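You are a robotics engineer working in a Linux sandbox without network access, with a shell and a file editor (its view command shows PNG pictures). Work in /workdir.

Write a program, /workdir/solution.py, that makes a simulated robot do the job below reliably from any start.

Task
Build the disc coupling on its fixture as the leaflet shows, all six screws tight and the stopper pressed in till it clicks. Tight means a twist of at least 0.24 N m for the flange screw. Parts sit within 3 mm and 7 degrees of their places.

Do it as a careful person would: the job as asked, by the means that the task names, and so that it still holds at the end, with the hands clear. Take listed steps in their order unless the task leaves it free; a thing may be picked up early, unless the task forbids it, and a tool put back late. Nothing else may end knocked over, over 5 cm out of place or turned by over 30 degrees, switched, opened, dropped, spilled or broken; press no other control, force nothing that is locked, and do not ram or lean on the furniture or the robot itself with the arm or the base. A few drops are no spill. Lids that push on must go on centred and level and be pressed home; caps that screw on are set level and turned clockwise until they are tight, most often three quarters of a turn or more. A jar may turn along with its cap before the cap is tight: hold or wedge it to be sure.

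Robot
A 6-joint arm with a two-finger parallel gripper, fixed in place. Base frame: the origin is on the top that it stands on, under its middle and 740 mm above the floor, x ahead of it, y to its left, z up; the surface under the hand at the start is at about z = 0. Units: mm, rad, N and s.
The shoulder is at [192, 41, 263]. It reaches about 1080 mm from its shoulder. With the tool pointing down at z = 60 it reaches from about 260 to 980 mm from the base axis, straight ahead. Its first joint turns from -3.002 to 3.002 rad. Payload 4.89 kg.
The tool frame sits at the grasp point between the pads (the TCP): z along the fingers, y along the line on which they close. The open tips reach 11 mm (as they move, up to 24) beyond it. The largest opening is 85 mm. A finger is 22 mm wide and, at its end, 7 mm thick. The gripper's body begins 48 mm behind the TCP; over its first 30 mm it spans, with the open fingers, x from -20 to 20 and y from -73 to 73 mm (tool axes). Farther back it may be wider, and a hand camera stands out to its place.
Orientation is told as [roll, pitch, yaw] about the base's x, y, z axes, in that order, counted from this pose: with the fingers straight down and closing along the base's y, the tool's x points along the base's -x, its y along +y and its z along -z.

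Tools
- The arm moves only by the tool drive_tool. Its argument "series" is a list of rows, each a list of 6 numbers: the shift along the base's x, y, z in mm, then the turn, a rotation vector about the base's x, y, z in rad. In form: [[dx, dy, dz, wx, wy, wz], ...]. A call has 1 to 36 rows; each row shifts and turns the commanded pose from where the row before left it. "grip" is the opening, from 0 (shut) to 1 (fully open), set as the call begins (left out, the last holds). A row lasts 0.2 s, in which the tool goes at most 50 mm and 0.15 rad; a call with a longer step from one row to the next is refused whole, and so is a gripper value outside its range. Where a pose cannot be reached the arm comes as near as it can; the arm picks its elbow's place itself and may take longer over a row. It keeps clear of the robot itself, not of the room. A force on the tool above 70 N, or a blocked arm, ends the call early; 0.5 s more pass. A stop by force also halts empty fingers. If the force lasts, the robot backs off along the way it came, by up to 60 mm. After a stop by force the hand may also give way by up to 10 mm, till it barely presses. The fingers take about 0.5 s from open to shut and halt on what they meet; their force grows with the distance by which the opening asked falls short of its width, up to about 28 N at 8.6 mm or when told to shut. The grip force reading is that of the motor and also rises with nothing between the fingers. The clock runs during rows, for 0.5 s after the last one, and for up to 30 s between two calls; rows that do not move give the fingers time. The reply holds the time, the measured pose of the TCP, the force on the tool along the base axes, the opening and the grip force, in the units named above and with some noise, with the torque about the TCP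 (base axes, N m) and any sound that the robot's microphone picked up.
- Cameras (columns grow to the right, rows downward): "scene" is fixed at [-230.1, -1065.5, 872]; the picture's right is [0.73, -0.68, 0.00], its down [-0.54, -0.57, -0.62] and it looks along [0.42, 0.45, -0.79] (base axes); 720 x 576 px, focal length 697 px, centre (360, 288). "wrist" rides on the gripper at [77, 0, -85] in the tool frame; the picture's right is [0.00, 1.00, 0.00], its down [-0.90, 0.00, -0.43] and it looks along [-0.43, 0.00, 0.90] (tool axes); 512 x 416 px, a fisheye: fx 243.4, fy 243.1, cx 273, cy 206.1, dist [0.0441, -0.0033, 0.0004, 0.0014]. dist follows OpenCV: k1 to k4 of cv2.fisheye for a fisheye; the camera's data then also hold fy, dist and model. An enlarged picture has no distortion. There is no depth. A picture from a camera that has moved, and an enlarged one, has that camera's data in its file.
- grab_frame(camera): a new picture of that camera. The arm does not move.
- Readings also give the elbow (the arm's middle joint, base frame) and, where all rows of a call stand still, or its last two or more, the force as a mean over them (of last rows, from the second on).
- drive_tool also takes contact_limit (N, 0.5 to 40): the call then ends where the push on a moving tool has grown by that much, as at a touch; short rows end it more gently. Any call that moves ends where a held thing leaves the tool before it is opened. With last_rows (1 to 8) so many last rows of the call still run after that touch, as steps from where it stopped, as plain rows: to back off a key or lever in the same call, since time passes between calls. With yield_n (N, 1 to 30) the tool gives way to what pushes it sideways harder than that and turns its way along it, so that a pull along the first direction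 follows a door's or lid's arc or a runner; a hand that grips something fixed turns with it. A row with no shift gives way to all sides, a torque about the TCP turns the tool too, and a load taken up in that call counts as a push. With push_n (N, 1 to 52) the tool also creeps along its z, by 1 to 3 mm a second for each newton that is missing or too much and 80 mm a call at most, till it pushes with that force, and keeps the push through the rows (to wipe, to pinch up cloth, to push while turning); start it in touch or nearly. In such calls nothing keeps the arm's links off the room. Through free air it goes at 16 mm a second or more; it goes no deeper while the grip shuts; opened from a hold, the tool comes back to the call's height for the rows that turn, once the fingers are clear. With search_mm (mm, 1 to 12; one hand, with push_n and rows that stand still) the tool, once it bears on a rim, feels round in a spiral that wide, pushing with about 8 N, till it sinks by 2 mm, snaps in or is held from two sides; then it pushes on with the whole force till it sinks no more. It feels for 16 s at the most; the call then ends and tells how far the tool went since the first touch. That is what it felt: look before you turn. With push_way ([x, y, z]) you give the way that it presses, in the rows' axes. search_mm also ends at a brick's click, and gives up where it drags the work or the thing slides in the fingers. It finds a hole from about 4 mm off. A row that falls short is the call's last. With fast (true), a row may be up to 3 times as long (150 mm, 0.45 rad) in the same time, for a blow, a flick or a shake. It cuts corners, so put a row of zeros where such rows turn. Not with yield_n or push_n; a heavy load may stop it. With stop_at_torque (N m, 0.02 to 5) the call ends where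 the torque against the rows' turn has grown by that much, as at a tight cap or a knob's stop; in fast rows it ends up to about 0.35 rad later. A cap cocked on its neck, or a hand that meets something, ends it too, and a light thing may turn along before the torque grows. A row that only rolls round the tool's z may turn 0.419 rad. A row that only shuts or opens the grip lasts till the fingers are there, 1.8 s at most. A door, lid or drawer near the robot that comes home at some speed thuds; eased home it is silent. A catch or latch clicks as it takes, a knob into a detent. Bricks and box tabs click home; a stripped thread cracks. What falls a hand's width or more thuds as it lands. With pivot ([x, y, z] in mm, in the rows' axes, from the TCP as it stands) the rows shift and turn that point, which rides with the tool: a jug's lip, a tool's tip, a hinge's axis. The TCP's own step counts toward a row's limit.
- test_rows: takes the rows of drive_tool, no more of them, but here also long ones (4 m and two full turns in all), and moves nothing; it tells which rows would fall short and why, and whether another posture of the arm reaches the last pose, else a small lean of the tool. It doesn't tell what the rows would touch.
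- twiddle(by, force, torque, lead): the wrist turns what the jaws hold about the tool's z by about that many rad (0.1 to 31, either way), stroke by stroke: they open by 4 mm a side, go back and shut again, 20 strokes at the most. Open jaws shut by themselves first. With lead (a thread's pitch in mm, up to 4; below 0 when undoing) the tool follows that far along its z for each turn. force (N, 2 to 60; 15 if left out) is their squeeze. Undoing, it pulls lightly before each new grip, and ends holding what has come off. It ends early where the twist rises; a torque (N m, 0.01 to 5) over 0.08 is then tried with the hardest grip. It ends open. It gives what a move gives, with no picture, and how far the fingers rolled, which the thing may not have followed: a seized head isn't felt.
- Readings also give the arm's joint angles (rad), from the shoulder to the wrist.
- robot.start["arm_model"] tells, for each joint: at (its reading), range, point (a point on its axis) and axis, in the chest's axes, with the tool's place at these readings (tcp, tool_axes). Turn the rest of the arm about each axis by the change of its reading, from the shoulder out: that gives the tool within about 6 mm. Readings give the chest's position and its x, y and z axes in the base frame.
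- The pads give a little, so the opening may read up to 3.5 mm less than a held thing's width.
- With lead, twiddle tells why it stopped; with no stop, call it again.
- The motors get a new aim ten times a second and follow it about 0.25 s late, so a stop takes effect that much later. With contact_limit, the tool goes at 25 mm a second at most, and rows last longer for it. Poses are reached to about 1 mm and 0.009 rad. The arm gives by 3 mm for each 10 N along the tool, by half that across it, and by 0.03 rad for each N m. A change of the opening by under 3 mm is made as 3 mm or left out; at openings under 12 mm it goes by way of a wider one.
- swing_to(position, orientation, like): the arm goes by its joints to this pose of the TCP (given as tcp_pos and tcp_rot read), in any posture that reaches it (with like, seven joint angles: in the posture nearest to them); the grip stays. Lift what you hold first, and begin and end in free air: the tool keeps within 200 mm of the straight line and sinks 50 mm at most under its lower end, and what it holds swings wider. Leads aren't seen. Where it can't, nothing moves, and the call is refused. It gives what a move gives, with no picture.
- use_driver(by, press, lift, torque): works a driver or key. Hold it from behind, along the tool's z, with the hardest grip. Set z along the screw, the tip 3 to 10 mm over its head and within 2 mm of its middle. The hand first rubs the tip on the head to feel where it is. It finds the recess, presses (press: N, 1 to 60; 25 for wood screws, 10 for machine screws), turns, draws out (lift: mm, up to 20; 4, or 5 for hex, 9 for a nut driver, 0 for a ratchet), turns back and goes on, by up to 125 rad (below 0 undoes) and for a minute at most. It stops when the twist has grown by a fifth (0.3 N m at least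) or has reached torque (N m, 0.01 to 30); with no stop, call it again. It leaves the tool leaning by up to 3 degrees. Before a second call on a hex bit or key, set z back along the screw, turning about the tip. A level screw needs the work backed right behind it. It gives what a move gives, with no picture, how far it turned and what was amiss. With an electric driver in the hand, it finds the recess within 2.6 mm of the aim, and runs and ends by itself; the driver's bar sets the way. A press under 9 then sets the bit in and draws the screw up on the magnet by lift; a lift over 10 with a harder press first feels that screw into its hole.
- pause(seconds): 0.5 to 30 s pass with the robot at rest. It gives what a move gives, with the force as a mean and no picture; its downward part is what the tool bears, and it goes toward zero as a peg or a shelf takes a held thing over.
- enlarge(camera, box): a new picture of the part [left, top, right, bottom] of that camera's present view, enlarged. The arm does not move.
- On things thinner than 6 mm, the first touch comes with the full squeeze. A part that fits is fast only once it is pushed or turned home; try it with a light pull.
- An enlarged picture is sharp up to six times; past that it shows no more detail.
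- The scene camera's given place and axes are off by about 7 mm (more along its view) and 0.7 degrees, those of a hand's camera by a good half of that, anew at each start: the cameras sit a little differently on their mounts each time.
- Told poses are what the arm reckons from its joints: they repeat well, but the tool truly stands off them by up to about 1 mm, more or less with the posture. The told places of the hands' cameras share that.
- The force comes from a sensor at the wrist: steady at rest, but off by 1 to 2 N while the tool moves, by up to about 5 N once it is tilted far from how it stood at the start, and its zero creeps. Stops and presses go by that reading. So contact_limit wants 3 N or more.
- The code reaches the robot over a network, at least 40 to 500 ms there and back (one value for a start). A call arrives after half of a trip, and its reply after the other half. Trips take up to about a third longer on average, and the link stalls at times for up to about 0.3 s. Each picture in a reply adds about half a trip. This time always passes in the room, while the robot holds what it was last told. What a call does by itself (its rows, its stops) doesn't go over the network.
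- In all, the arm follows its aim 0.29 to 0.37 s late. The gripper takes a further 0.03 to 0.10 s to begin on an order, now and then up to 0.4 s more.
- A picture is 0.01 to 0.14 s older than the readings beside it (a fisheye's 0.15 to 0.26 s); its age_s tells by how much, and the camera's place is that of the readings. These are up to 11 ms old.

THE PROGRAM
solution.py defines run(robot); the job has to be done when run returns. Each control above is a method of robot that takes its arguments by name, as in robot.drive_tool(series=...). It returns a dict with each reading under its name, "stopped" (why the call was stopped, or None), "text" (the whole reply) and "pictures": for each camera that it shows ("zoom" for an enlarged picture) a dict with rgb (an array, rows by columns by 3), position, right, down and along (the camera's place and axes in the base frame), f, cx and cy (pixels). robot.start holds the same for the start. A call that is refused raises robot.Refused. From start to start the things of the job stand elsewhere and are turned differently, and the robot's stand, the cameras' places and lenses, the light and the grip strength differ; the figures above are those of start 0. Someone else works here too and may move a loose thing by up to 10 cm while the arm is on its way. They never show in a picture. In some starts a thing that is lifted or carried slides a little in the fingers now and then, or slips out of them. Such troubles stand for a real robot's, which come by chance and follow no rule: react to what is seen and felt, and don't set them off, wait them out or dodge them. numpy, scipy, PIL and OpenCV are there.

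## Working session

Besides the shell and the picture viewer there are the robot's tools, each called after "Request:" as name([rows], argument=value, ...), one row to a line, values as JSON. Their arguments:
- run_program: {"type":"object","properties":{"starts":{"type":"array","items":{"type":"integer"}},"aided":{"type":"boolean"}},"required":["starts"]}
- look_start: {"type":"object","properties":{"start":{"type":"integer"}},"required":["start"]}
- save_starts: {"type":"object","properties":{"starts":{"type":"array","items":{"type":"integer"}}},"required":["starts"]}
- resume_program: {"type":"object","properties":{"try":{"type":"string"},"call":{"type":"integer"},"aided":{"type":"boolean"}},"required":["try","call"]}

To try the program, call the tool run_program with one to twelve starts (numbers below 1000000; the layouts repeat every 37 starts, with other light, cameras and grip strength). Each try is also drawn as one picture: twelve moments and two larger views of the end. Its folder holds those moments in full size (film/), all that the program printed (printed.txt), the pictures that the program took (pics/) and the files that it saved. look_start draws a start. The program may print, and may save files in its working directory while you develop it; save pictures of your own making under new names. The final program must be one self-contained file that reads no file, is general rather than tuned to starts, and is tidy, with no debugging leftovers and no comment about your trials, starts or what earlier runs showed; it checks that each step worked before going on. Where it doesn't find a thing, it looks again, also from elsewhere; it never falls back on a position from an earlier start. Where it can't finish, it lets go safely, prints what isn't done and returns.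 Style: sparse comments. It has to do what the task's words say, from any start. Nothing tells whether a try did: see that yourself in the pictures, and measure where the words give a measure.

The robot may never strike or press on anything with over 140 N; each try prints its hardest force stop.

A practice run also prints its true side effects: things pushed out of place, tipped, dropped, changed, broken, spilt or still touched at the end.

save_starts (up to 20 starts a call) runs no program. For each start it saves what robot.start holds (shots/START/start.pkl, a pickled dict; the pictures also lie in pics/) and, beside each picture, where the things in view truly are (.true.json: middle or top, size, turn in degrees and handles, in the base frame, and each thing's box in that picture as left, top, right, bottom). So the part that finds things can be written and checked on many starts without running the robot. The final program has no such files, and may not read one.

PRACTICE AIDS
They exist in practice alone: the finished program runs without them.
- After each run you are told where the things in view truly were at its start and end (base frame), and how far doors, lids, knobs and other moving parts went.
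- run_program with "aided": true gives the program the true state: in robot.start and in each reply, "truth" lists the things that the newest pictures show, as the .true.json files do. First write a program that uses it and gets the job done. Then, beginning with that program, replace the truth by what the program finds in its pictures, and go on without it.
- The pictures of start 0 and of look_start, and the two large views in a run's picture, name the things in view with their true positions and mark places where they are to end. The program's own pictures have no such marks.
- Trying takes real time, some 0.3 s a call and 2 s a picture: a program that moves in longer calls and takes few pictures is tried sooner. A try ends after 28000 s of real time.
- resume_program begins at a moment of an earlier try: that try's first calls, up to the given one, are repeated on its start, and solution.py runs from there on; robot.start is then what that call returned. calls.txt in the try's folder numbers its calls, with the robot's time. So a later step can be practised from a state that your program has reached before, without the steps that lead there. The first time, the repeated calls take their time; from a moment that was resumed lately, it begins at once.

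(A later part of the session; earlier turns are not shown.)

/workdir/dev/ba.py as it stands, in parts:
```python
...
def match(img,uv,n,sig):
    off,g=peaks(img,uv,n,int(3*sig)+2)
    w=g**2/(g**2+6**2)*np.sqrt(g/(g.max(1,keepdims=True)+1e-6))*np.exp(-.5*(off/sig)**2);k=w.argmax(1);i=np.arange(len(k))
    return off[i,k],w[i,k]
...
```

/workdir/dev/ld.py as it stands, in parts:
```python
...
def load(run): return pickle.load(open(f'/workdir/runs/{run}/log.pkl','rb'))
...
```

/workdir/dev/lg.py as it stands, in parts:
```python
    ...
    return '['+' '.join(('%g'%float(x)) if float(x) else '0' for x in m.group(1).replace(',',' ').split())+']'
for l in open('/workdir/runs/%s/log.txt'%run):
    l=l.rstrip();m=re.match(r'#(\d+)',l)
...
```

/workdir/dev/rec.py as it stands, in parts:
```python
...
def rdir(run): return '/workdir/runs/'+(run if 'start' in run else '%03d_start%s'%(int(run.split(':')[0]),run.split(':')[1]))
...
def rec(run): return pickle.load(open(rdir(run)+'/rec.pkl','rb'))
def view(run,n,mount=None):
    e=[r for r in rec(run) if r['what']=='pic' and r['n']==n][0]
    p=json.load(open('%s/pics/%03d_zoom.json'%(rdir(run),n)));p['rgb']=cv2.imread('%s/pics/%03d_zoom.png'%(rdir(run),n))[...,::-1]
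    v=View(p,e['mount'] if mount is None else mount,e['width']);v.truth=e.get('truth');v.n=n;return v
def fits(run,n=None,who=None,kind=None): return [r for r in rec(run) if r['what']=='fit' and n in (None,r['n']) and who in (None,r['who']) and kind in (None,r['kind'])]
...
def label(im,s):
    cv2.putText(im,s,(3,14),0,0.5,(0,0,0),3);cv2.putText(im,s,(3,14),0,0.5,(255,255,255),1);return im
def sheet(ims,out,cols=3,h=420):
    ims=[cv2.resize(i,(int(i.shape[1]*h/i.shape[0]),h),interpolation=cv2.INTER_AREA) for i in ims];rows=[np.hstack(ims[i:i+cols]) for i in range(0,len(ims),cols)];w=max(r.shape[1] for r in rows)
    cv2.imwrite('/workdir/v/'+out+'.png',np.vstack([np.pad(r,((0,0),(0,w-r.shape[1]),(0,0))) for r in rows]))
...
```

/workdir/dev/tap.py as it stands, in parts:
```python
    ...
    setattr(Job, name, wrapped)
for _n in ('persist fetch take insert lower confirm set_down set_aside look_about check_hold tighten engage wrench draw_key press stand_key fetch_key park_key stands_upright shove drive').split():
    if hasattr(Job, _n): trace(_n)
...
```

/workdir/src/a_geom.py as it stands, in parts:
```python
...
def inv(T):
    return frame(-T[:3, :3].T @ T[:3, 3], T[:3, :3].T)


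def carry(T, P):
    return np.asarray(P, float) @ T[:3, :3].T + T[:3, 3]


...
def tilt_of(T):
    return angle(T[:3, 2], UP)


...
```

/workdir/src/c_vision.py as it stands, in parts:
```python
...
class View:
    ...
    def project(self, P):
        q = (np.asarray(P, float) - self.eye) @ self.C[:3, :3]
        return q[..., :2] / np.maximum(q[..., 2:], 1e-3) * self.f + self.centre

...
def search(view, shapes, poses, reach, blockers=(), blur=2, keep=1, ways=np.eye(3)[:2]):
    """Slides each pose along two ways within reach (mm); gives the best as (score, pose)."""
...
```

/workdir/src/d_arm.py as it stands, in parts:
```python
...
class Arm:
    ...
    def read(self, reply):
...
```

```bash
cd /workdir/dev; python3 - <<'E'
s=open('rec.py').read()
s=s.replace("""    e=[r for r in rec(run) if r['what']=='pic' and r['n']==n][0]
    p=json.load(open('%s/pics/%03d_zoom.json'%(rdir(run),n)));p['rgb']=cv2.imread('%s/pics/%03d_zoom.png'%(rdir(run),n))[...,::-1]
""","""    P=[r for r in rec(run) if r['what']=='pic'];k=[r['n'] for r in P].index(n);e=P[k]
    f=sorted(glob.glob(rdir(run)+'/pics/*_zoom.json'),key=lambda f:int(f.split('/')[-1][:-10]))[k]
    p=json.load(open(f));p['rgb']=cv2.imread(f[:-4]+'png')[...,::-1]
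""")
open('rec.py','w').write(s)
E
python3 rec.py h520 20:0 237 255 258r 360 426 426r; sed -n '1,12p;295,305p' ../runs/020_start0/calls.txt | tr '\n' ';'
```

```text
1 1.6 s drive_tool;2 5.1 s drive_tool;3 7.7 s drive_tool;4 8.1 s enlarge;5 10.8 s drive_tool;6 11.2 s enlarge;7 13.8 s drive_tool;8 14.2 s enlarge;9 16.4 s drive_tool;10 16.9 s enlarge;11 17.6 s enlarge;12 18.2 s enlarge;295 561.5 s enlarge;296 562.2 s enlarge;297 563.0 s enlarge;298 565.1 s drive_tool;299 568.2 s drive_tool;300 574.2 s drive_tool;301 581.0 s drive_tool;302 589.7 s drive_tool;303 591.7 s drive_tool;304 594.2 s drive_tool;305 597.0 s drive_tool;
```

View /workdir/v/o.png

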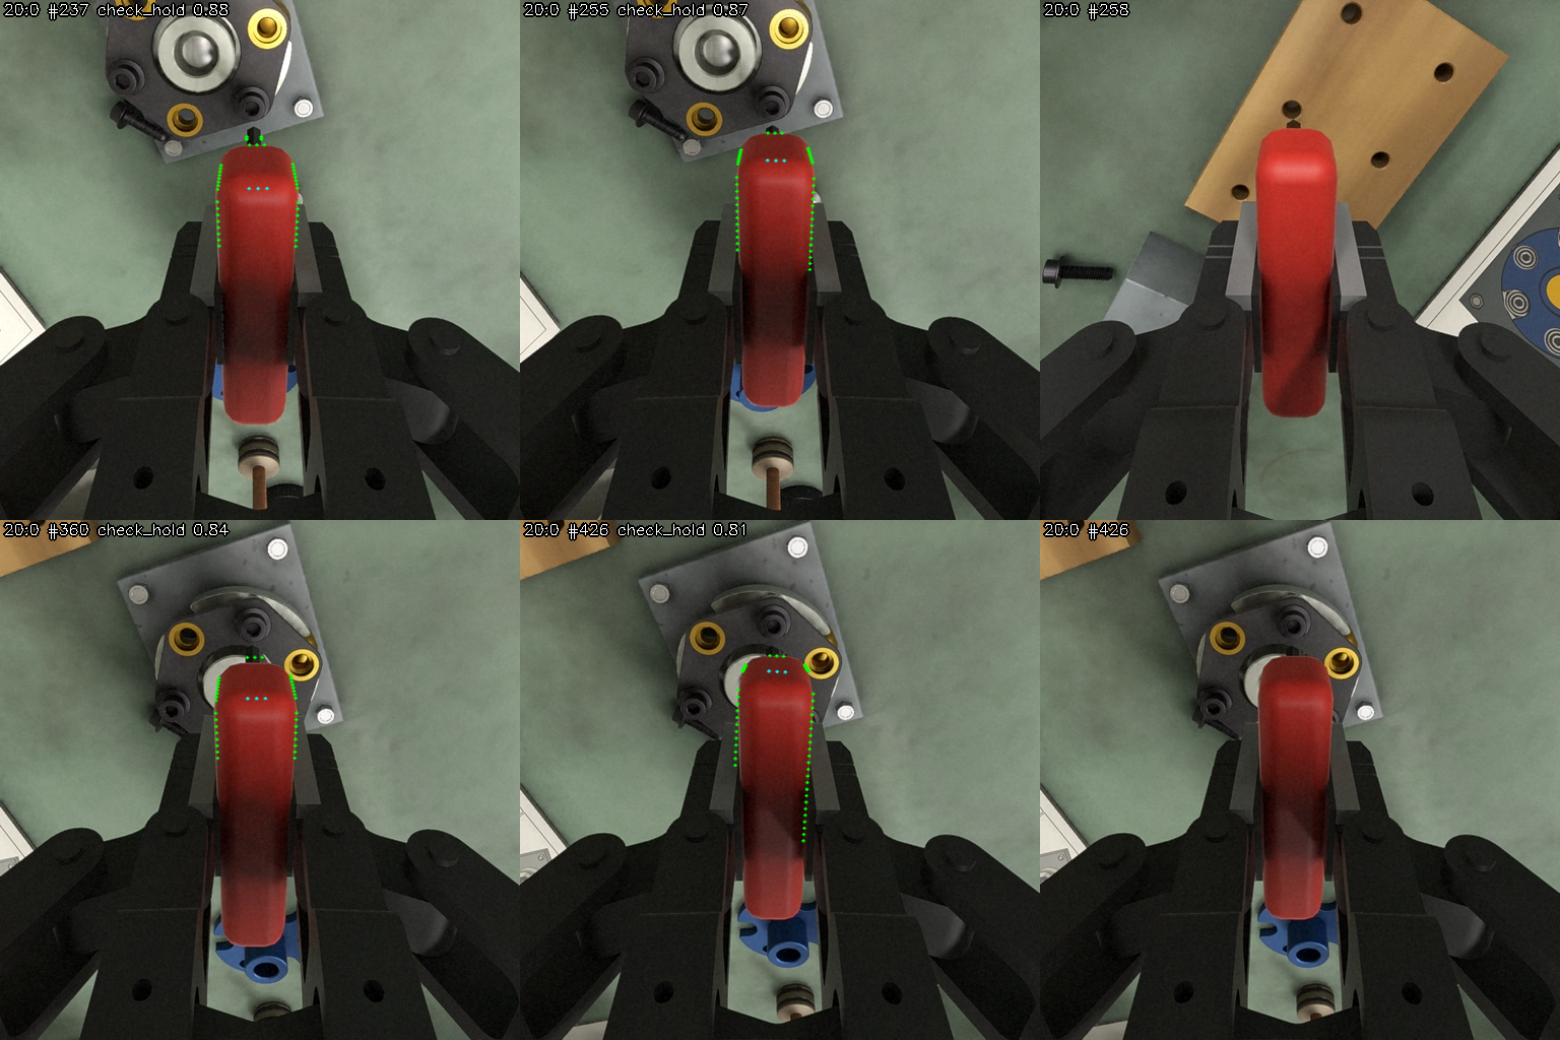

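```bash
cd /workdir; python3 dev/lg.py 20:0 281 349 -v "^[<>] (check_hold|draw_key)|rise\[" | cut -c1-150 | sed 's/ w15.5//; s/: the torque against.*//'
```

```text
#281 t520 go[19] [244.8 -613.1 167.9] j6 -2.74 F[-1 0 -0.8] Tz0.01
> check_hold
(check_hold) key 0.87 [-0.07 -0.22 0.07] [0 -0.007 0.004]
< check_hold True hold [-0.3 0.6 94] y-0.3 z[0.002 -0.005 -1]
(refit) disc 0.87 [0.55 0.06 0.04] [0 0 -0.005] err[0.3 0 -0.2] tilt0
(refit) screw 0.60 [0.21 1.16 0.01] [0 0 0] err[0.4 0.7 -1.6] tilt0
#285 t524 tighten[3] [243.2 -619.2 158.6] j6 -2.75 F[-1 0 -0.7] Tz0.0
#286 t528 tighten[13 cl=4] [243.5 -619.6 142.9] j6 -2.75 F[-1 0 0.8] Tz0.0 STOP 13
> engage [243.36 -619.28 57] 55.73
#287 t536 engage[24 push_n=8 sat=0.10] [242.9 -621.2 141.7] j6 -1.07 F[-2 -1 7.8] Tz0.02
#288 t543 engage[24 push_n=8 sat=0.10] [242.8 -619.9 141.9] j6 0.61 F[-2 1 6.7] Tz0.01
#289 t549 engage[24 push_n=8 sat=0.10] [244.4 -620.1 142.6] j6 2.29 F[0 2 6.1] Tz0.02
< engage False
> draw_key 55.73 [-0.67 -0.06 -0.67 -0.05 -0.08 0]
#290 t550 draw_key[3] [244.1 -619.8 142.7] j6 2.20 F[-1 -1 2.2] Tz-0.01
#291 t553 draw_key[7] [244.3 -620.2 149.3] j6 2.20 F[-1 0 -1] Tz-0.01
#292 t555 rise[3] [244.3 -619.8 158.2] j6 2.20 F[-1 0 -1.4] Tz0.0
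< draw_key None
#293 t559 tighten[14] [244.1 -619.9 157.9] j6 -2.75 F[-1 0 -1] Tz0.01
#294 t561 go[5] [245.2 -612.8 168] j6 -2.74 F[-1 0 -1.1] Tz0.0
> check_hold
(check_hold) key 0.81 [-0.01 -0.12 0.13] [-0.001 -0.003 0.003]
< check_hold True hold [-0.6 0.6 93.8] y-0.5 z[0.004 -0.002 -1]
(refit) disc 0.88 [0.35 0.66 0.02] [0 0 -0.041] err[0.1 -0.4 -0.3] tilt0
(refit) screw 0.60 [-0.2 0.48 0] [0 0 0] err[0.9 1.2 -2.9] tilt0
#298 t565 tighten[3] [243.4 -619.2 152.4] j6 -2.75 F[-1 0 -0.9] Tz0.0
#299 t568 tighten[8 cl=4] [243.6 -619.2 142.6] j6 -2.75 F[-1 0 0.2] Tz0.02 STOP 8
> engage [243.87 -618.76 55.73] 55.73
#300 t574 engage[24 push_n=8 sat=0.10] [242.7 -621.2 141.5] j6 -1.07 F[-4 -2 6.8] Tz0.03
#301 t581 engage[24 push_n=8 sat=0.10] [241.3 -617.2 103.2] j6 0.61 F[-6 6 5.8] Tz0.09 w15.8
#302 t590 engage[24 push_n=8 sat=0.10] [244.5 -616 99.2] j6 2.29 F[-1 10 6.6] Tz0.1 w20.8
< engage False
> draw_key 55.73 [-0.64 -0.03 -0.88 0.01 -0.07 0]
#303 t592 draw_key[4] [245.1 -616.4 99.7] j6 2.18 F[0 7 0.2] Tz0.05 w20.8
#304 t594 draw_key[7] [244 -616.9 106.3] j6 2.18 F[-1 5 -1.8] Tz0.05 w20.8
#305 t597 rise[8] [244.2 -618.9 159.5] j6 2.18 F[-1 0 -1.3] Tz0.0
< draw_key None
#306 t601 tighten[14] [244.2 -619 159] j6 -2.74 F[-1 0 -1] Tz0.01
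#307 t603 go[5] [245 -613.1 167.6] j6 -2.75 F[-1 0 -1] Tz0.0
> check_hold
(check_hold) key 0.70 [0.02 0.04 -0.07] [-0.005 -0.004 0.001]
< check_hold True hold [-1 0.1 94] y-0.6 z[0.002 0.003 -1]
(refit) disc 0.90 [0.13 -0.32 0.03] [0 0 -0.007] err[-0.2 -0.4 -0.2] tilt0
(refit) screw 0.66 [0.48 1.5 0.02] [0 0 0] err[0.3 0.7 -2.9] tilt0
#311 t607 tighten[3] [242.9 -620.1 152.8] j6 -2.75 F[-1 0 -0.8] Tz0.01
#312 t610 tighten[9 cl=4] [243.1 -619.9 145.7] j6 -2.75 F[-1 1 0.2] Tz0.01 STOP 8
> engage [243.28 -619.28 55.73] 55.73
#313 t616 engage[24 push_n=8 sat=0.10] [242.4 -619.7 145.4] j6 -1.07 F[-2 0 7.6] Tz0.03
#314 t622 engage[24 push_n=8 sat=0.10] [243 -619.2 144.9] j6 0.61 F[-3 1 8.2] Tz0.02
#315 t628 engage[24 push_n=8 sat=0.10] [243.7 -619.6 144.7] j6 2.29 F[-2 2 6.4] Tz0.02
< engage False
> draw_key 55.73 [-1.08 0.13 -0.83 -0.09 -0.17 0.01]
#316 t630 draw_key[3] [243.7 -619.1 144.7] j6 2.20 F[-3 0 2.4] Tz-0.02
#317 t632 draw_key[7] [243.7 -619.2 150.6] j6 2.20 F[-1 0 -1.1] Tz0.01
#318 t634 rise[3] [243.7 -619.4 159.1] j6 2.20 F[-1 0 -1.3] Tz-0.01
< draw_key None
#319 t638 tighten[14] [243.8 -619.3 159.1] j6 -2.75 F[-1 1 -0.6] Tz0.01
#320 t640 go[5] [245.7 -613.9 167.9] j6 -2.75 F[-1 0 -0.7] Tz-0.01
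> check_hold
(check_hold) key 0.88 [0.04 0.09 -0.04] [0.005 -0.001 0]
< check_hold True hold [-1.6 0.1 93.8] y-0.6 z[0.009 0.003 -1]
(refit) disc 0.90 [0.12 -0.37 0.04] [0 0 -0.02] err[-0.2 -0.4 -0.2] tilt0
(refit) screw 0.73 [0.43 1.18 0.01] [0 0 0] err[0.6 0.6 -1.9] tilt0
#324 t644 tighten[3] [243.9 -620.2 152.6] j6 -2.75 F[-1 0 -0.7] Tz0.02
#325 t647 tighten[9 cl=4] [244 -619.7 148.3] j6 -2.75 F[-1 1 0] Tz0.02 STOP 7
> engage [243.6 -619.44 55.73] 55.73
#326 t653 engage[24 push_n=8 sat=0.10] [242.5 -620.6 144.5] j6 -1.07 F[-1 2 6.8] Tz0.03
#327 t659 engage[24 push_n=8 sat=0.10] [243.3 -620 144.2] j6 0.61 F[-2 1 6.5] Tz0.02
#328 t665 engage[24 push_n=8 sat=0.10] [243.7 -620.1 143.8] j6 2.29 F[-4 2 7.3] Tz0.02
< engage False
> draw_key 55.73 [-1.11 0.47 -0.65 -0.12 -0.15 0.02]
#329 t666 draw_key[3] [243.8 -620.3 143.8] j6 2.20 F[-2 2 2.9] Tz-0.02
#330 t669 draw_key[7] [244.2 -620 150.5] j6 2.20 F[-1 0 -1.1] Tz-0.01
#331 t671 rise[3] [244 -620.1 158.7] j6 2.20 F[-1 0 -0.5] Tz0.0
< draw_key None
#332 t675 tighten[14] [243.9 -620.3 158.2] j6 -2.75 F[-1 0 -0.8] Tz0.01
#333 t677 go[5] [245.2 -614.2 167.3] j6 -2.74 F[-1 0 -1] Tz0.01
> check_hold
(check_hold) key 0.87 [0.05 0.13 -0.12] [0.003 -0.006 -0.001]
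< check_hold True hold [-2.2 -0.3 93.6] y-0.5 z[0.016 0.007 -1]
(refit) disc 0.90 [-0.28 -0.41 0.03] [0 0 -0.01] err[-0.6 -0.4 -0.2] tilt0
(refit) screw 0.79 [0.33 0.95 0.01] [0 0 0] err[-0.2 0.1 -0.9] tilt0
#337 t681 tighten[3] [242.7 -620.7 152.7] j6 -2.75 F[-1 0 -0.7] Tz0.02
#338 t684 tighten[9 cl=4] [243 -620.8 148.5] j6 -2.75 F[-1 0 0.6] Tz0.03 STOP 7
> engage [242.8 -619.87 55.73] 55.73
#339 t690 engage[24 push_n=8 sat=0.10] [242.4 -620.6 146.8] j6 -1.07 F[-2 0 7.6] Tz-0.01
#340 t693 engage[24 push_n=8 sat=0.10] [242.2 -619.7 143.5] j6 -0.53 F[-1 0 0.7] Tz0.01 STOP 9: the torque grew by the amount asked
#341 t695 engage[5 push_n=8] [242.2 -620 143.5] j6 -0.54 F[-1 2 6.9] Tz0.02
< engage True
> wrench 0.02
#342 t697 wrench[5] [242.5 -620.1 143.5] j6 -0.44 F[0 2 7] Tz0.14
#343 t699 wrench[4] [242.7 -619.9 143.5] j6 -0.35 F[0 3 7.1] Tz0.22
#344 t701 wrench[4] [242.7 -619.9 143.5] j6 -0.29 F[0 3 7.2] Tz0.28
#345 t703 wrench[3] [242.6 -619.8 143.5] j6 -0.26 F[0 2 6.7] Tz0.25
#346 t704 wrench[3] [242.6 -619.5 143.4] j6 -0.22 F[0 1 6.2] Tz0.35
< wrench True
> draw_key 55.73 [-0.97 0.26 -0.69 -0.1 -0.14 0.02]
#347 t706 draw_key[4] [242.4 -619.6 143.5] j6 -0.35 F[-1 0 2.2] Tz-0.01
#348 t709 draw_key[7] [242.3 -619.8 149.9] j6 -0.35 F[-1 0 -1.2] Tz0.0
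#349 t710 rise[3] [242.4 -619.7 158.2] j6 -0.35 F[-2 0 -0.8] Tz-0.01
< draw_key None
< tighten True
< persist True
> persist  tightening a screw 6
> tighten <screw [241.7 -681.4 51.9] y-120.9> <disc [259.7 -651 35.7] y59.5> [-35 0 12]
> fetch_key
< fetch_key None
```

```bash
cd /workdir; cat > dev/tg.py <<'E'
"""compact tightening view"""
from rec import *
run=sys.argv[1];lo,hi=(int(sys.argv[2]),int(sys.argv[3])) if len(sys.argv)>2 else (0,99999)
import re
n=0;out=[];hz=94
for l in open(rdir(run)+'/log.txt'):
    m=re.match(r'#(\d+) (?:t\d+ (\S+) \[([^\]]*)\] \[([^\]]*)\] j6 (\S+) F\[([^\]]*)\] T\[([^\]]*)\] w(\S+))?',l)
    if m: n=int(m.group(1))
    if not lo<=n<=hi: continue
    h=re.search(r'< check_hold True hold \[([^\]]*)\] y\S+ z\[([^,]*)',l)
    if h and float(h.group(1).split()[2])>70: hz=float(h.group(1).split()[2]);out.append('H(%s|%s)'%(' '.join(h.group(1).split()),h.group(2)))
    if l.startswith('  > tighten'): out.append('\n#%d T'%n)
    if '< tighten' in l: out.append(l.strip()[9:30])
    if 'refit) screw' in l and out and 'H(' in out[-1]: out.append('e'+re.sub(r' +',' ',l.split('err')[-1].split(']')[0])+']')
    if m and m.group(2):
        w,o=m.group(2).split('>')[-1],m.group(3);z=float(m.group(4).split(',')[2])-hz;F=[float(x) for x in m.group(6).split(',')];Tz=float(m.group(7).split(',')[2]);st='!' if 'stopped' in l else ''
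        side='s%.0f'%np.hypot(*F[:2]) if np.hypot(*F[:2])>4 else ''
        if w=='tighten' and 'contact' in o: out.append('\n  #%d touch%.1f'%(n,z))
        elif w=='tighten' and 'push' in o: out.append('run%.1f%s%s'%(z,side,st))
        elif w=='engage': out.append('%s%.1f%s%s'%('sw' if 'torque' in o else 'p',z,side,st))
        elif w=='wrench': out.append('%.2f'%Tz)
        elif w=='stand_key' or w=='take' and 'contact' in o and z>-10: out.append('TAKE')
print(' '.join(out))
E
cd dev; python3 tg.py 20:23; python3 tg.py 20:29
```

```text
#211 T TAKE H(0.2 -0.2 95.|-0.005) H(-0.2 -0.1 94.8|-0.006) e[ 0.8 -0.5 0. ] 
  #224 touch58.9 run53.0 
  #231 touch57.2 run52.5 sw52.2 H(-0.6 0. 94.4|-0.001) e[ 0.3 0.8 -1.4] 
  #243 touch56.1 sw52.6 sw52.3 sw51.7s4 H(-1.2 -0.1 94.5|0.005) e[-0.3 0.6 -2.1] 
  #256 touch56.5 sw56.1 sw51.1 sw50.8 H(-1.9 -0. 94.7|0.011) e[ 0.1 -0.4 -1.1] 
  #269 touch55.5 sw55.1 sw51.0! p50.2 0.15 0.22 0.26 0.30  True 
#279 T H(-2.1 -0.1 94.7|0.018) e[-0. -0.2 0.1] 
  #285 touch58.9 run53.1 
  #292 touch60.3 run59.4 
  #297 touch59.6 run58.8 
  #302 touch58.9 run57.7 
  #307 touch57.7 run57.2 H(-2.5 -0.3 94.3|0.029) e[-0.1 -0.1 1. ] 
  #316 touch57.8 run57.6 H(-2.8 -0.2 94.2|0.033) e[ 0.2 -0.1 1. ] 
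  #325 touch57.9 run57.9 H(-3.2 -0. 93.9|0.038)  !! the key sits aske 
#330 T H(-3.7 0.2 93.6|0.043) H(-3.8 0. 93.8|0.044) H(-3.8 -0.4 94.5|0.042) TAKE H(13.5 0.3 94.8|-0.134) H(12.9 0.3 94.6|-0.126)  !! the key sits aske 
#357 T H(12.1 0.4 94.4|-0.117) H(10.9 0.3 102.1|-0.101) TAKE H(0. 0.1 94.6|0.003) H(-0.8 0.4 94.9|0.012) e[ 0.1 -0.3 1.1] 
  #380 touch55.7 sw55.4 sw50.6! p50.5 0.14 0.20 0.25 0.28 0.33  True 
#391 T H(-1.2 0.3 95.3|0.007) e[0.5 0.2 0.2] 
  #397 touch58.9 run57.6 
  #402 touch58.1 run52.8 H(-1.9 0.4 95.5|0.017) e[ 0.6 -0.4 -0.7] 
  #413 touch57.0 run56.4 sw51.3s4 sw51.0s4 H(-2.4 0.6 95.4|0.023) e[-0.3 0.4 -1.6] 
  #426 touch55.9 sw55.9 sw50.7 sw50.3s4 H(-2.9 0.8 95.3|0.028)  !! the key sits aske 
#435 T H(-3.6 0.8 95.2|0.035) H(-3.5 0.6 95.7|0.043) H(-3.3 0.4 95.9|0.04) TAKE H(1.2 0.1 94.4|-0.013) H(0.7 0.3 94.1|-0.012) e[-0.3 -0.2 -1. ] 
  #466 touch54.8 sw54.2 sw49.4! p49.3 0.12 0.22 0.23 0.24 0.26 0.29  True H(0.8 -0.3 94.3|-0.01) H(1.7 -1.1 94.4|-0.01) e[ 0. -1. 0.5] 
#633 T TAKE H(0.7 0. 94.3|-0.007) H(0.3 -0. 94.3|-0.007) e[0.6 0.6 0.2] 
  #646 touch74.8 run71.1 sw70.8 sw70.3 sw70.0 H(-0.3 -0.1 94.5|-0.002) e[-0. 1.2 -2.9] 
  #660 touch73.6 sw69.7 sw69.4 sw69.2 H(-1. -0.1 94.5|0.004) e[-0.1 0.7 -2. ] 
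  #673 touch74.0 sw68.9 sw68.5 sw68.2 H(-1.4 -0.2 94.6|0.007) e[-0.3 0.8 -2. ] 
  #686 touch72.3 sw68.1 sw67.7 sw67.3 H(-1.5 -0.6 94.6|0.01) e[-0.8 0.4 -1. ] 
  #699 touch71.5 sw67.1 sw67.0! p67.0 0.08 0.14 0.22 0.25 0.25 0.29  True 
#711 T H(-1.6 -0.8 94.3|0.013) e[ 0.3 -0.3 0.2] 
  #717 touch75.9 run70.0 H(-1.5 -0.7 94.|0.01) e[ 0.3 1.1 -1.8] 
  #728 touch74.0 sw69.9 sw69.7 sw69.4 H(-2. -0.6 93.8|0.016) e[ 0.2 1. -1.9] 
  #741 touch73.0 sw69.0 sw69.0 sw68.6s5 H(-2.4 -0.7 93.9|0.043) e[ 0.1 0.8 -0.9] 
  #754 touch78.9 run73.4 
  #774 touch73.4 sw73.0! p73.0 p73.2 H(-2.9 -1.1 93.7|0.046)  !! the key sits aske 
#781 T H(-3.3 -1.4 93.5|0.052) H(-13.7 -1.2 93.2|0.159) H(-13.9 -1.4 92.9|0.163) H(-51.1 -1.6 79.6|0.476)  !! the key sits aske 
#800 T H(-51.5 -1.8 79.9|0.471) H(-51.2 -1.9 80.1|0.47) H(-51.2 -2. 80.|0.47) H(-50.3 -2. 79.8|0.479) H(-30.6 -2.4 84.7|0.337)  !! the key sits aske 
#827 T H(-30.2 -2.7 84.9|0.332) H(-30.2 -3. 85.1|0.331)  !! the key is not wh 
#893 T  !! the key is not in 
#949 T  !! the key is not in

#213 T TAKE H(-32.8 -0.1 91.9|0.335) H(-33.4 -0.3 91.8|0.341) TAKE H(0.2 -0.1 93.8|0.001) H(0. -0.1 93.3|0.002) e[ 0.2 -0.3 0.2] 
  #242 touch59.3 run53.5 
  #249 touch53.7 sw53.2 sw52.8 sw52.4 H(-0.2 -0.4 93.1|0.007) e[ 0. -1.3 -1.9] 
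  #262 touch56.5 sw52.5 sw52.1 sw51.9 H(-0.5 -0.8 93.1|0.006) e[ 0. -0.9 -0.9] 
  #275 touch55.6 sw51.5 sw51.4 sw51.1 H(-0.5 -0.8 93.|0.006) e[ 0.2 -0.8 -0.9] 
  #288 touch54.6 sw51.0 sw51.0! p51.0 0.30 0.31 0.34 0.36  True 
#298 T H(-1.1 -0.9 93.|0.016) e[ 0.8 -0.4 0.3] 
  #304 touch59.3 run53.8 
  #311 touch58.5 run57.7 
  #316 touch57.7 run52.6 H(-1.3 -1.2 93.1|0.017) e[-0.2 -0.7 -1. ] 
  #327 touch56.9 run56.6 sw51.5 sw51.2 H(-1.6 -1.4 92.8|0.018) e[ 0.6 -0.6 -0.7] 
  #340 touch56.2 sw55.9 sw50.8! p50.8 0.16 0.22 0.22 0.29 0.30 0.31 0.33  True 
#353 T H(-1.6 -1.4 92.7|0.018) e[-0.2 -0.3 0.3] 
  #359 touch59.4 run58.7 
  #364 touch58.7 run57.7 
  #369 touch57.7 run57.2 H(-1.7 -1.4 92.2|0.02) e[-0.6 -0.6 -0.9] 
  #378 touch57.5 run52.1 sw51.9s5 H(-1.8 -1.4 92.2|0.02) e[-0. -0.9 -0.2] 
  #390 touch56.7 sw56.2 sw51.3! p51.3 0.19 0.28 0.30 0.32 0.37  True H(-2.1 -1.6 92.5|0.025) H(-2. -1.7 92.5|0.025) H(-1.9 -2. 92.5|0.024) e[ 0.4 -0.5 0.2] 
#578 T TAKE H(-19.2 -0.6 89.9|0.253) H(-19.5 -0.7 89.7|0.255)  !! the key sits aske 
#587 T H(-19.9 -0.9 89.7|0.26) H(-19.5 -1.2 89.7|0.254) H(-19.2 -1.6 89.5|0.251) H(-19. -1.7 89.4|0.247) H(-19. -1.7 88.8|0.248)  !! the key sits aske 
#619 T H(-19.1 -1.7 88.9|0.252) H(-18.9 -2. 88.6|0.249) H(-18.5 -2.1 88.4|0.244) H(-18.3 -2. 88.1|0.242) H(-18.3 -2. 87.7|0.243)  !! the key sits aske 
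#651 T H(-18.1 -1.9 87.4|0.242) H(-18.1 -1.9 87.2|0.242) H(-18.3 -1.9 87.3|0.244) H(-18.2 -1.8 87.|0.244) H(-18.1 -1.7 86.8|0.241)  !! the key sits aske 
#683 T H(-18. -1.5 86.8|0.237) H(-17.9 -1.6 86.8|0.238) H(-18.1 -1.7 86.9|0.24) H(-17.8 -1.6 86.7|0.236) H(-17.9 -1.6 86.4|0.235)  !! the key sits aske 
#715 T H(-17.6 -1.8 86.2|0.23) H(-17.4 -2. 86.2|0.228)  !! the key is not wh
```

```bash
cd /workdir/dev; python3 lg.py 20:29 500 580 -g "\(look\) key"; python3 lg.py 20:23 330 350 -g "\(look\) key";  python3 rec.py h520 20:0 206 213r 275 20:29 $(python3 lg.py 20:29 570 590 -g "\(look\) key|< check_hold" | head -2 | cut -d' ' -f1 | sed '2s/$/r/') 20:0 228r
```

```text
580 (look) key 0.86 [6.53 -4.51 -0.01] [0 0 -0.027]
348 (look) key 0.65 [1.8 -6.59 -0.09] [0.004 0.006 0.033]
350 (look) key 0.68 [-0.41 0.29 -0.1] [0.004 0.004 -0.002]
```

View /workdir/v/o.png

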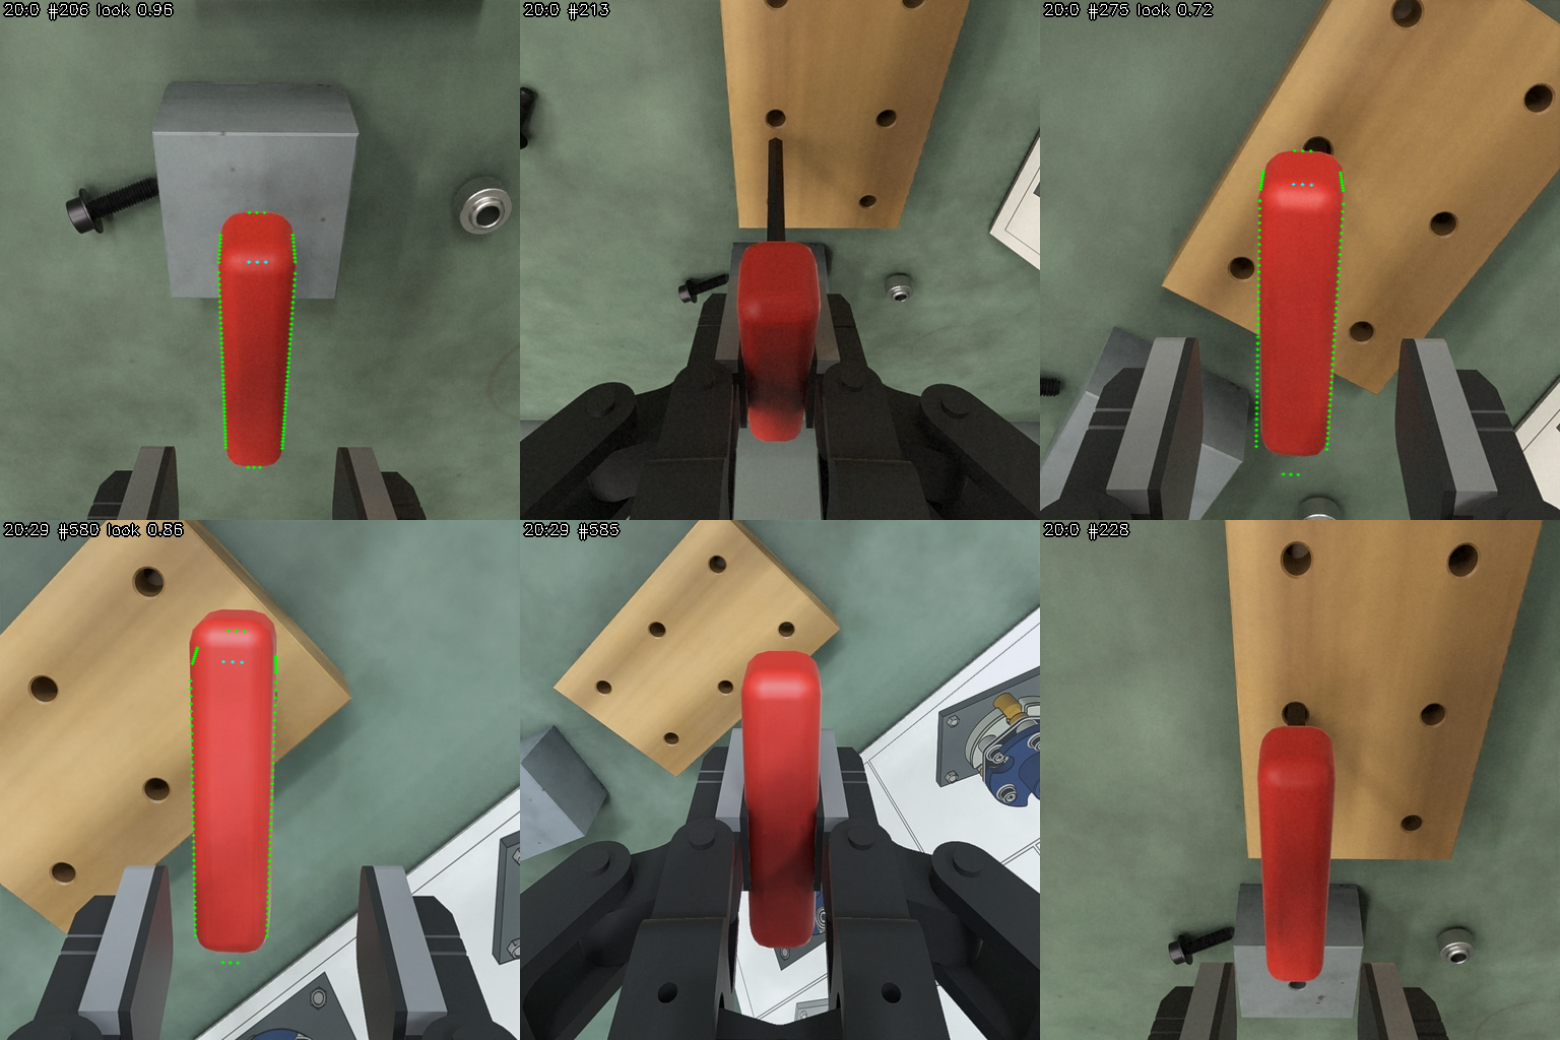

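```bash
cd /workdir/dev; cat > /tmp/q.py <<'E'
from rec import *
for run in ('20:0','20:23','20:29'):
    for r in rec(run):
        if r['what']=='pic':
            f=fits(run,r['n'],kind='key')
            if f and f[-1]['who']!='take_stock':
                k=[t for t in r['truth'] or [] if 'key' in t['name'] and 'block' not in t['name']]
                if k and (r['n']<300 or f[-1]['who']=='look' or r['n']%9==0): print(run,r['n'],f[-1]['who'],k[0]['centre'],k[0]['size'],k[0]['yaw'],k[0]['tilt'],k[0]['foot_top_z'],'| est',carry(f[-1]['T'],[0,0,54]).round(1),round(np.degrees(tilt_of(f[-1]['T'])),1))
    print([r['n'] for r in rec(run) if r['what']=='pic' and fits(run,r['n'],'check_hold','key')])
    print([r['n'] for r in rec(run) if r['what']=='pic' and fits(run,r['n'],'look','key')])
E
PYTHONPATH=$PYTHONPATH:. python3 /tmp/q.py | cut -c1-330 | head -50
```

```text
[211, 213, 220, 235, 237, 255, 256, 258, 265, 280, 282, 295, 308, 321, 334, 351, 360, 361, 363, 370, 385, 387, 400, 413, 426, 427, 429, 436]
[206, 228, 230, 273, 275, 378, 380, 444, 460]
[218, 220, 239, 252, 265, 281, 312, 321, 330, 331, 333, 340, 355, 357, 358, 360, 374, 376, 393, 409, 422, 435, 436, 438, 445, 460, 462, 479, 481, 640, 642, 656, 669, 682, 695, 713, 724, 737, 750, 781, 782, 784, 791, 799, 801, 803, 810, 818, 826, 828, 830]
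[213, 348, 350, 367, 369, 453, 455, 488, 635, 837]
[220, 222, 236, 238, 258, 271, 284, 300, 323, 336, 355, 374, 386, 402, 404, 411, 585, 587, 588, 590, 597, 605, 613, 620, 622, 629, 637, 645, 652, 654, 661, 669, 677, 684, 686, 693, 701, 709, 716, 718]
[215, 229, 231, 419, 580, 725]
```

```bash
cd /workdir/dev; cat > /tmp/q.py <<'E'
from rec import *
ims=[]
for run,n in (('20:0',213),('20:0',237),('20:23',218),('20:29',222),('20:29',236),('20:29',238)):
    v=view(run,n);f=fits(run,n)[0];T=f['T0']
    row=[]
    for p in ([0,0,0],[36*np.sign((inv(T)@v.C)[0,3]),0,92],[-36*np.sign((inv(T)@v.C)[0,3]),0,106]):
        u,w=v.project(carry(T,p)).round().astype(int);im=np.pad(v.rgb[...,::-1],((80,80),(80,80),(0,0)))[w+80-50:w+80+50,u+80-60:u+80+60]
        row.append(cv2.resize((255*(im/255.)**0.7).astype(np.uint8),None,fx=2.2,fy=2.2,interpolation=cv2.INTER_CUBIC))
    ims.append(label(np.vstack(row),'%s %d'%(run,n)));print(v.size,v.f)
sheet(ims,'o',6,660)
E
PYTHONPATH=$PYTHONPATH:. python3 /tmp/q.py
```

```text
[512 512] 392.9
[512 512] 417.1
[512 512] 448.1
[512 512] 532.2
[512 512] 445.3
[512 512] 441.9
```

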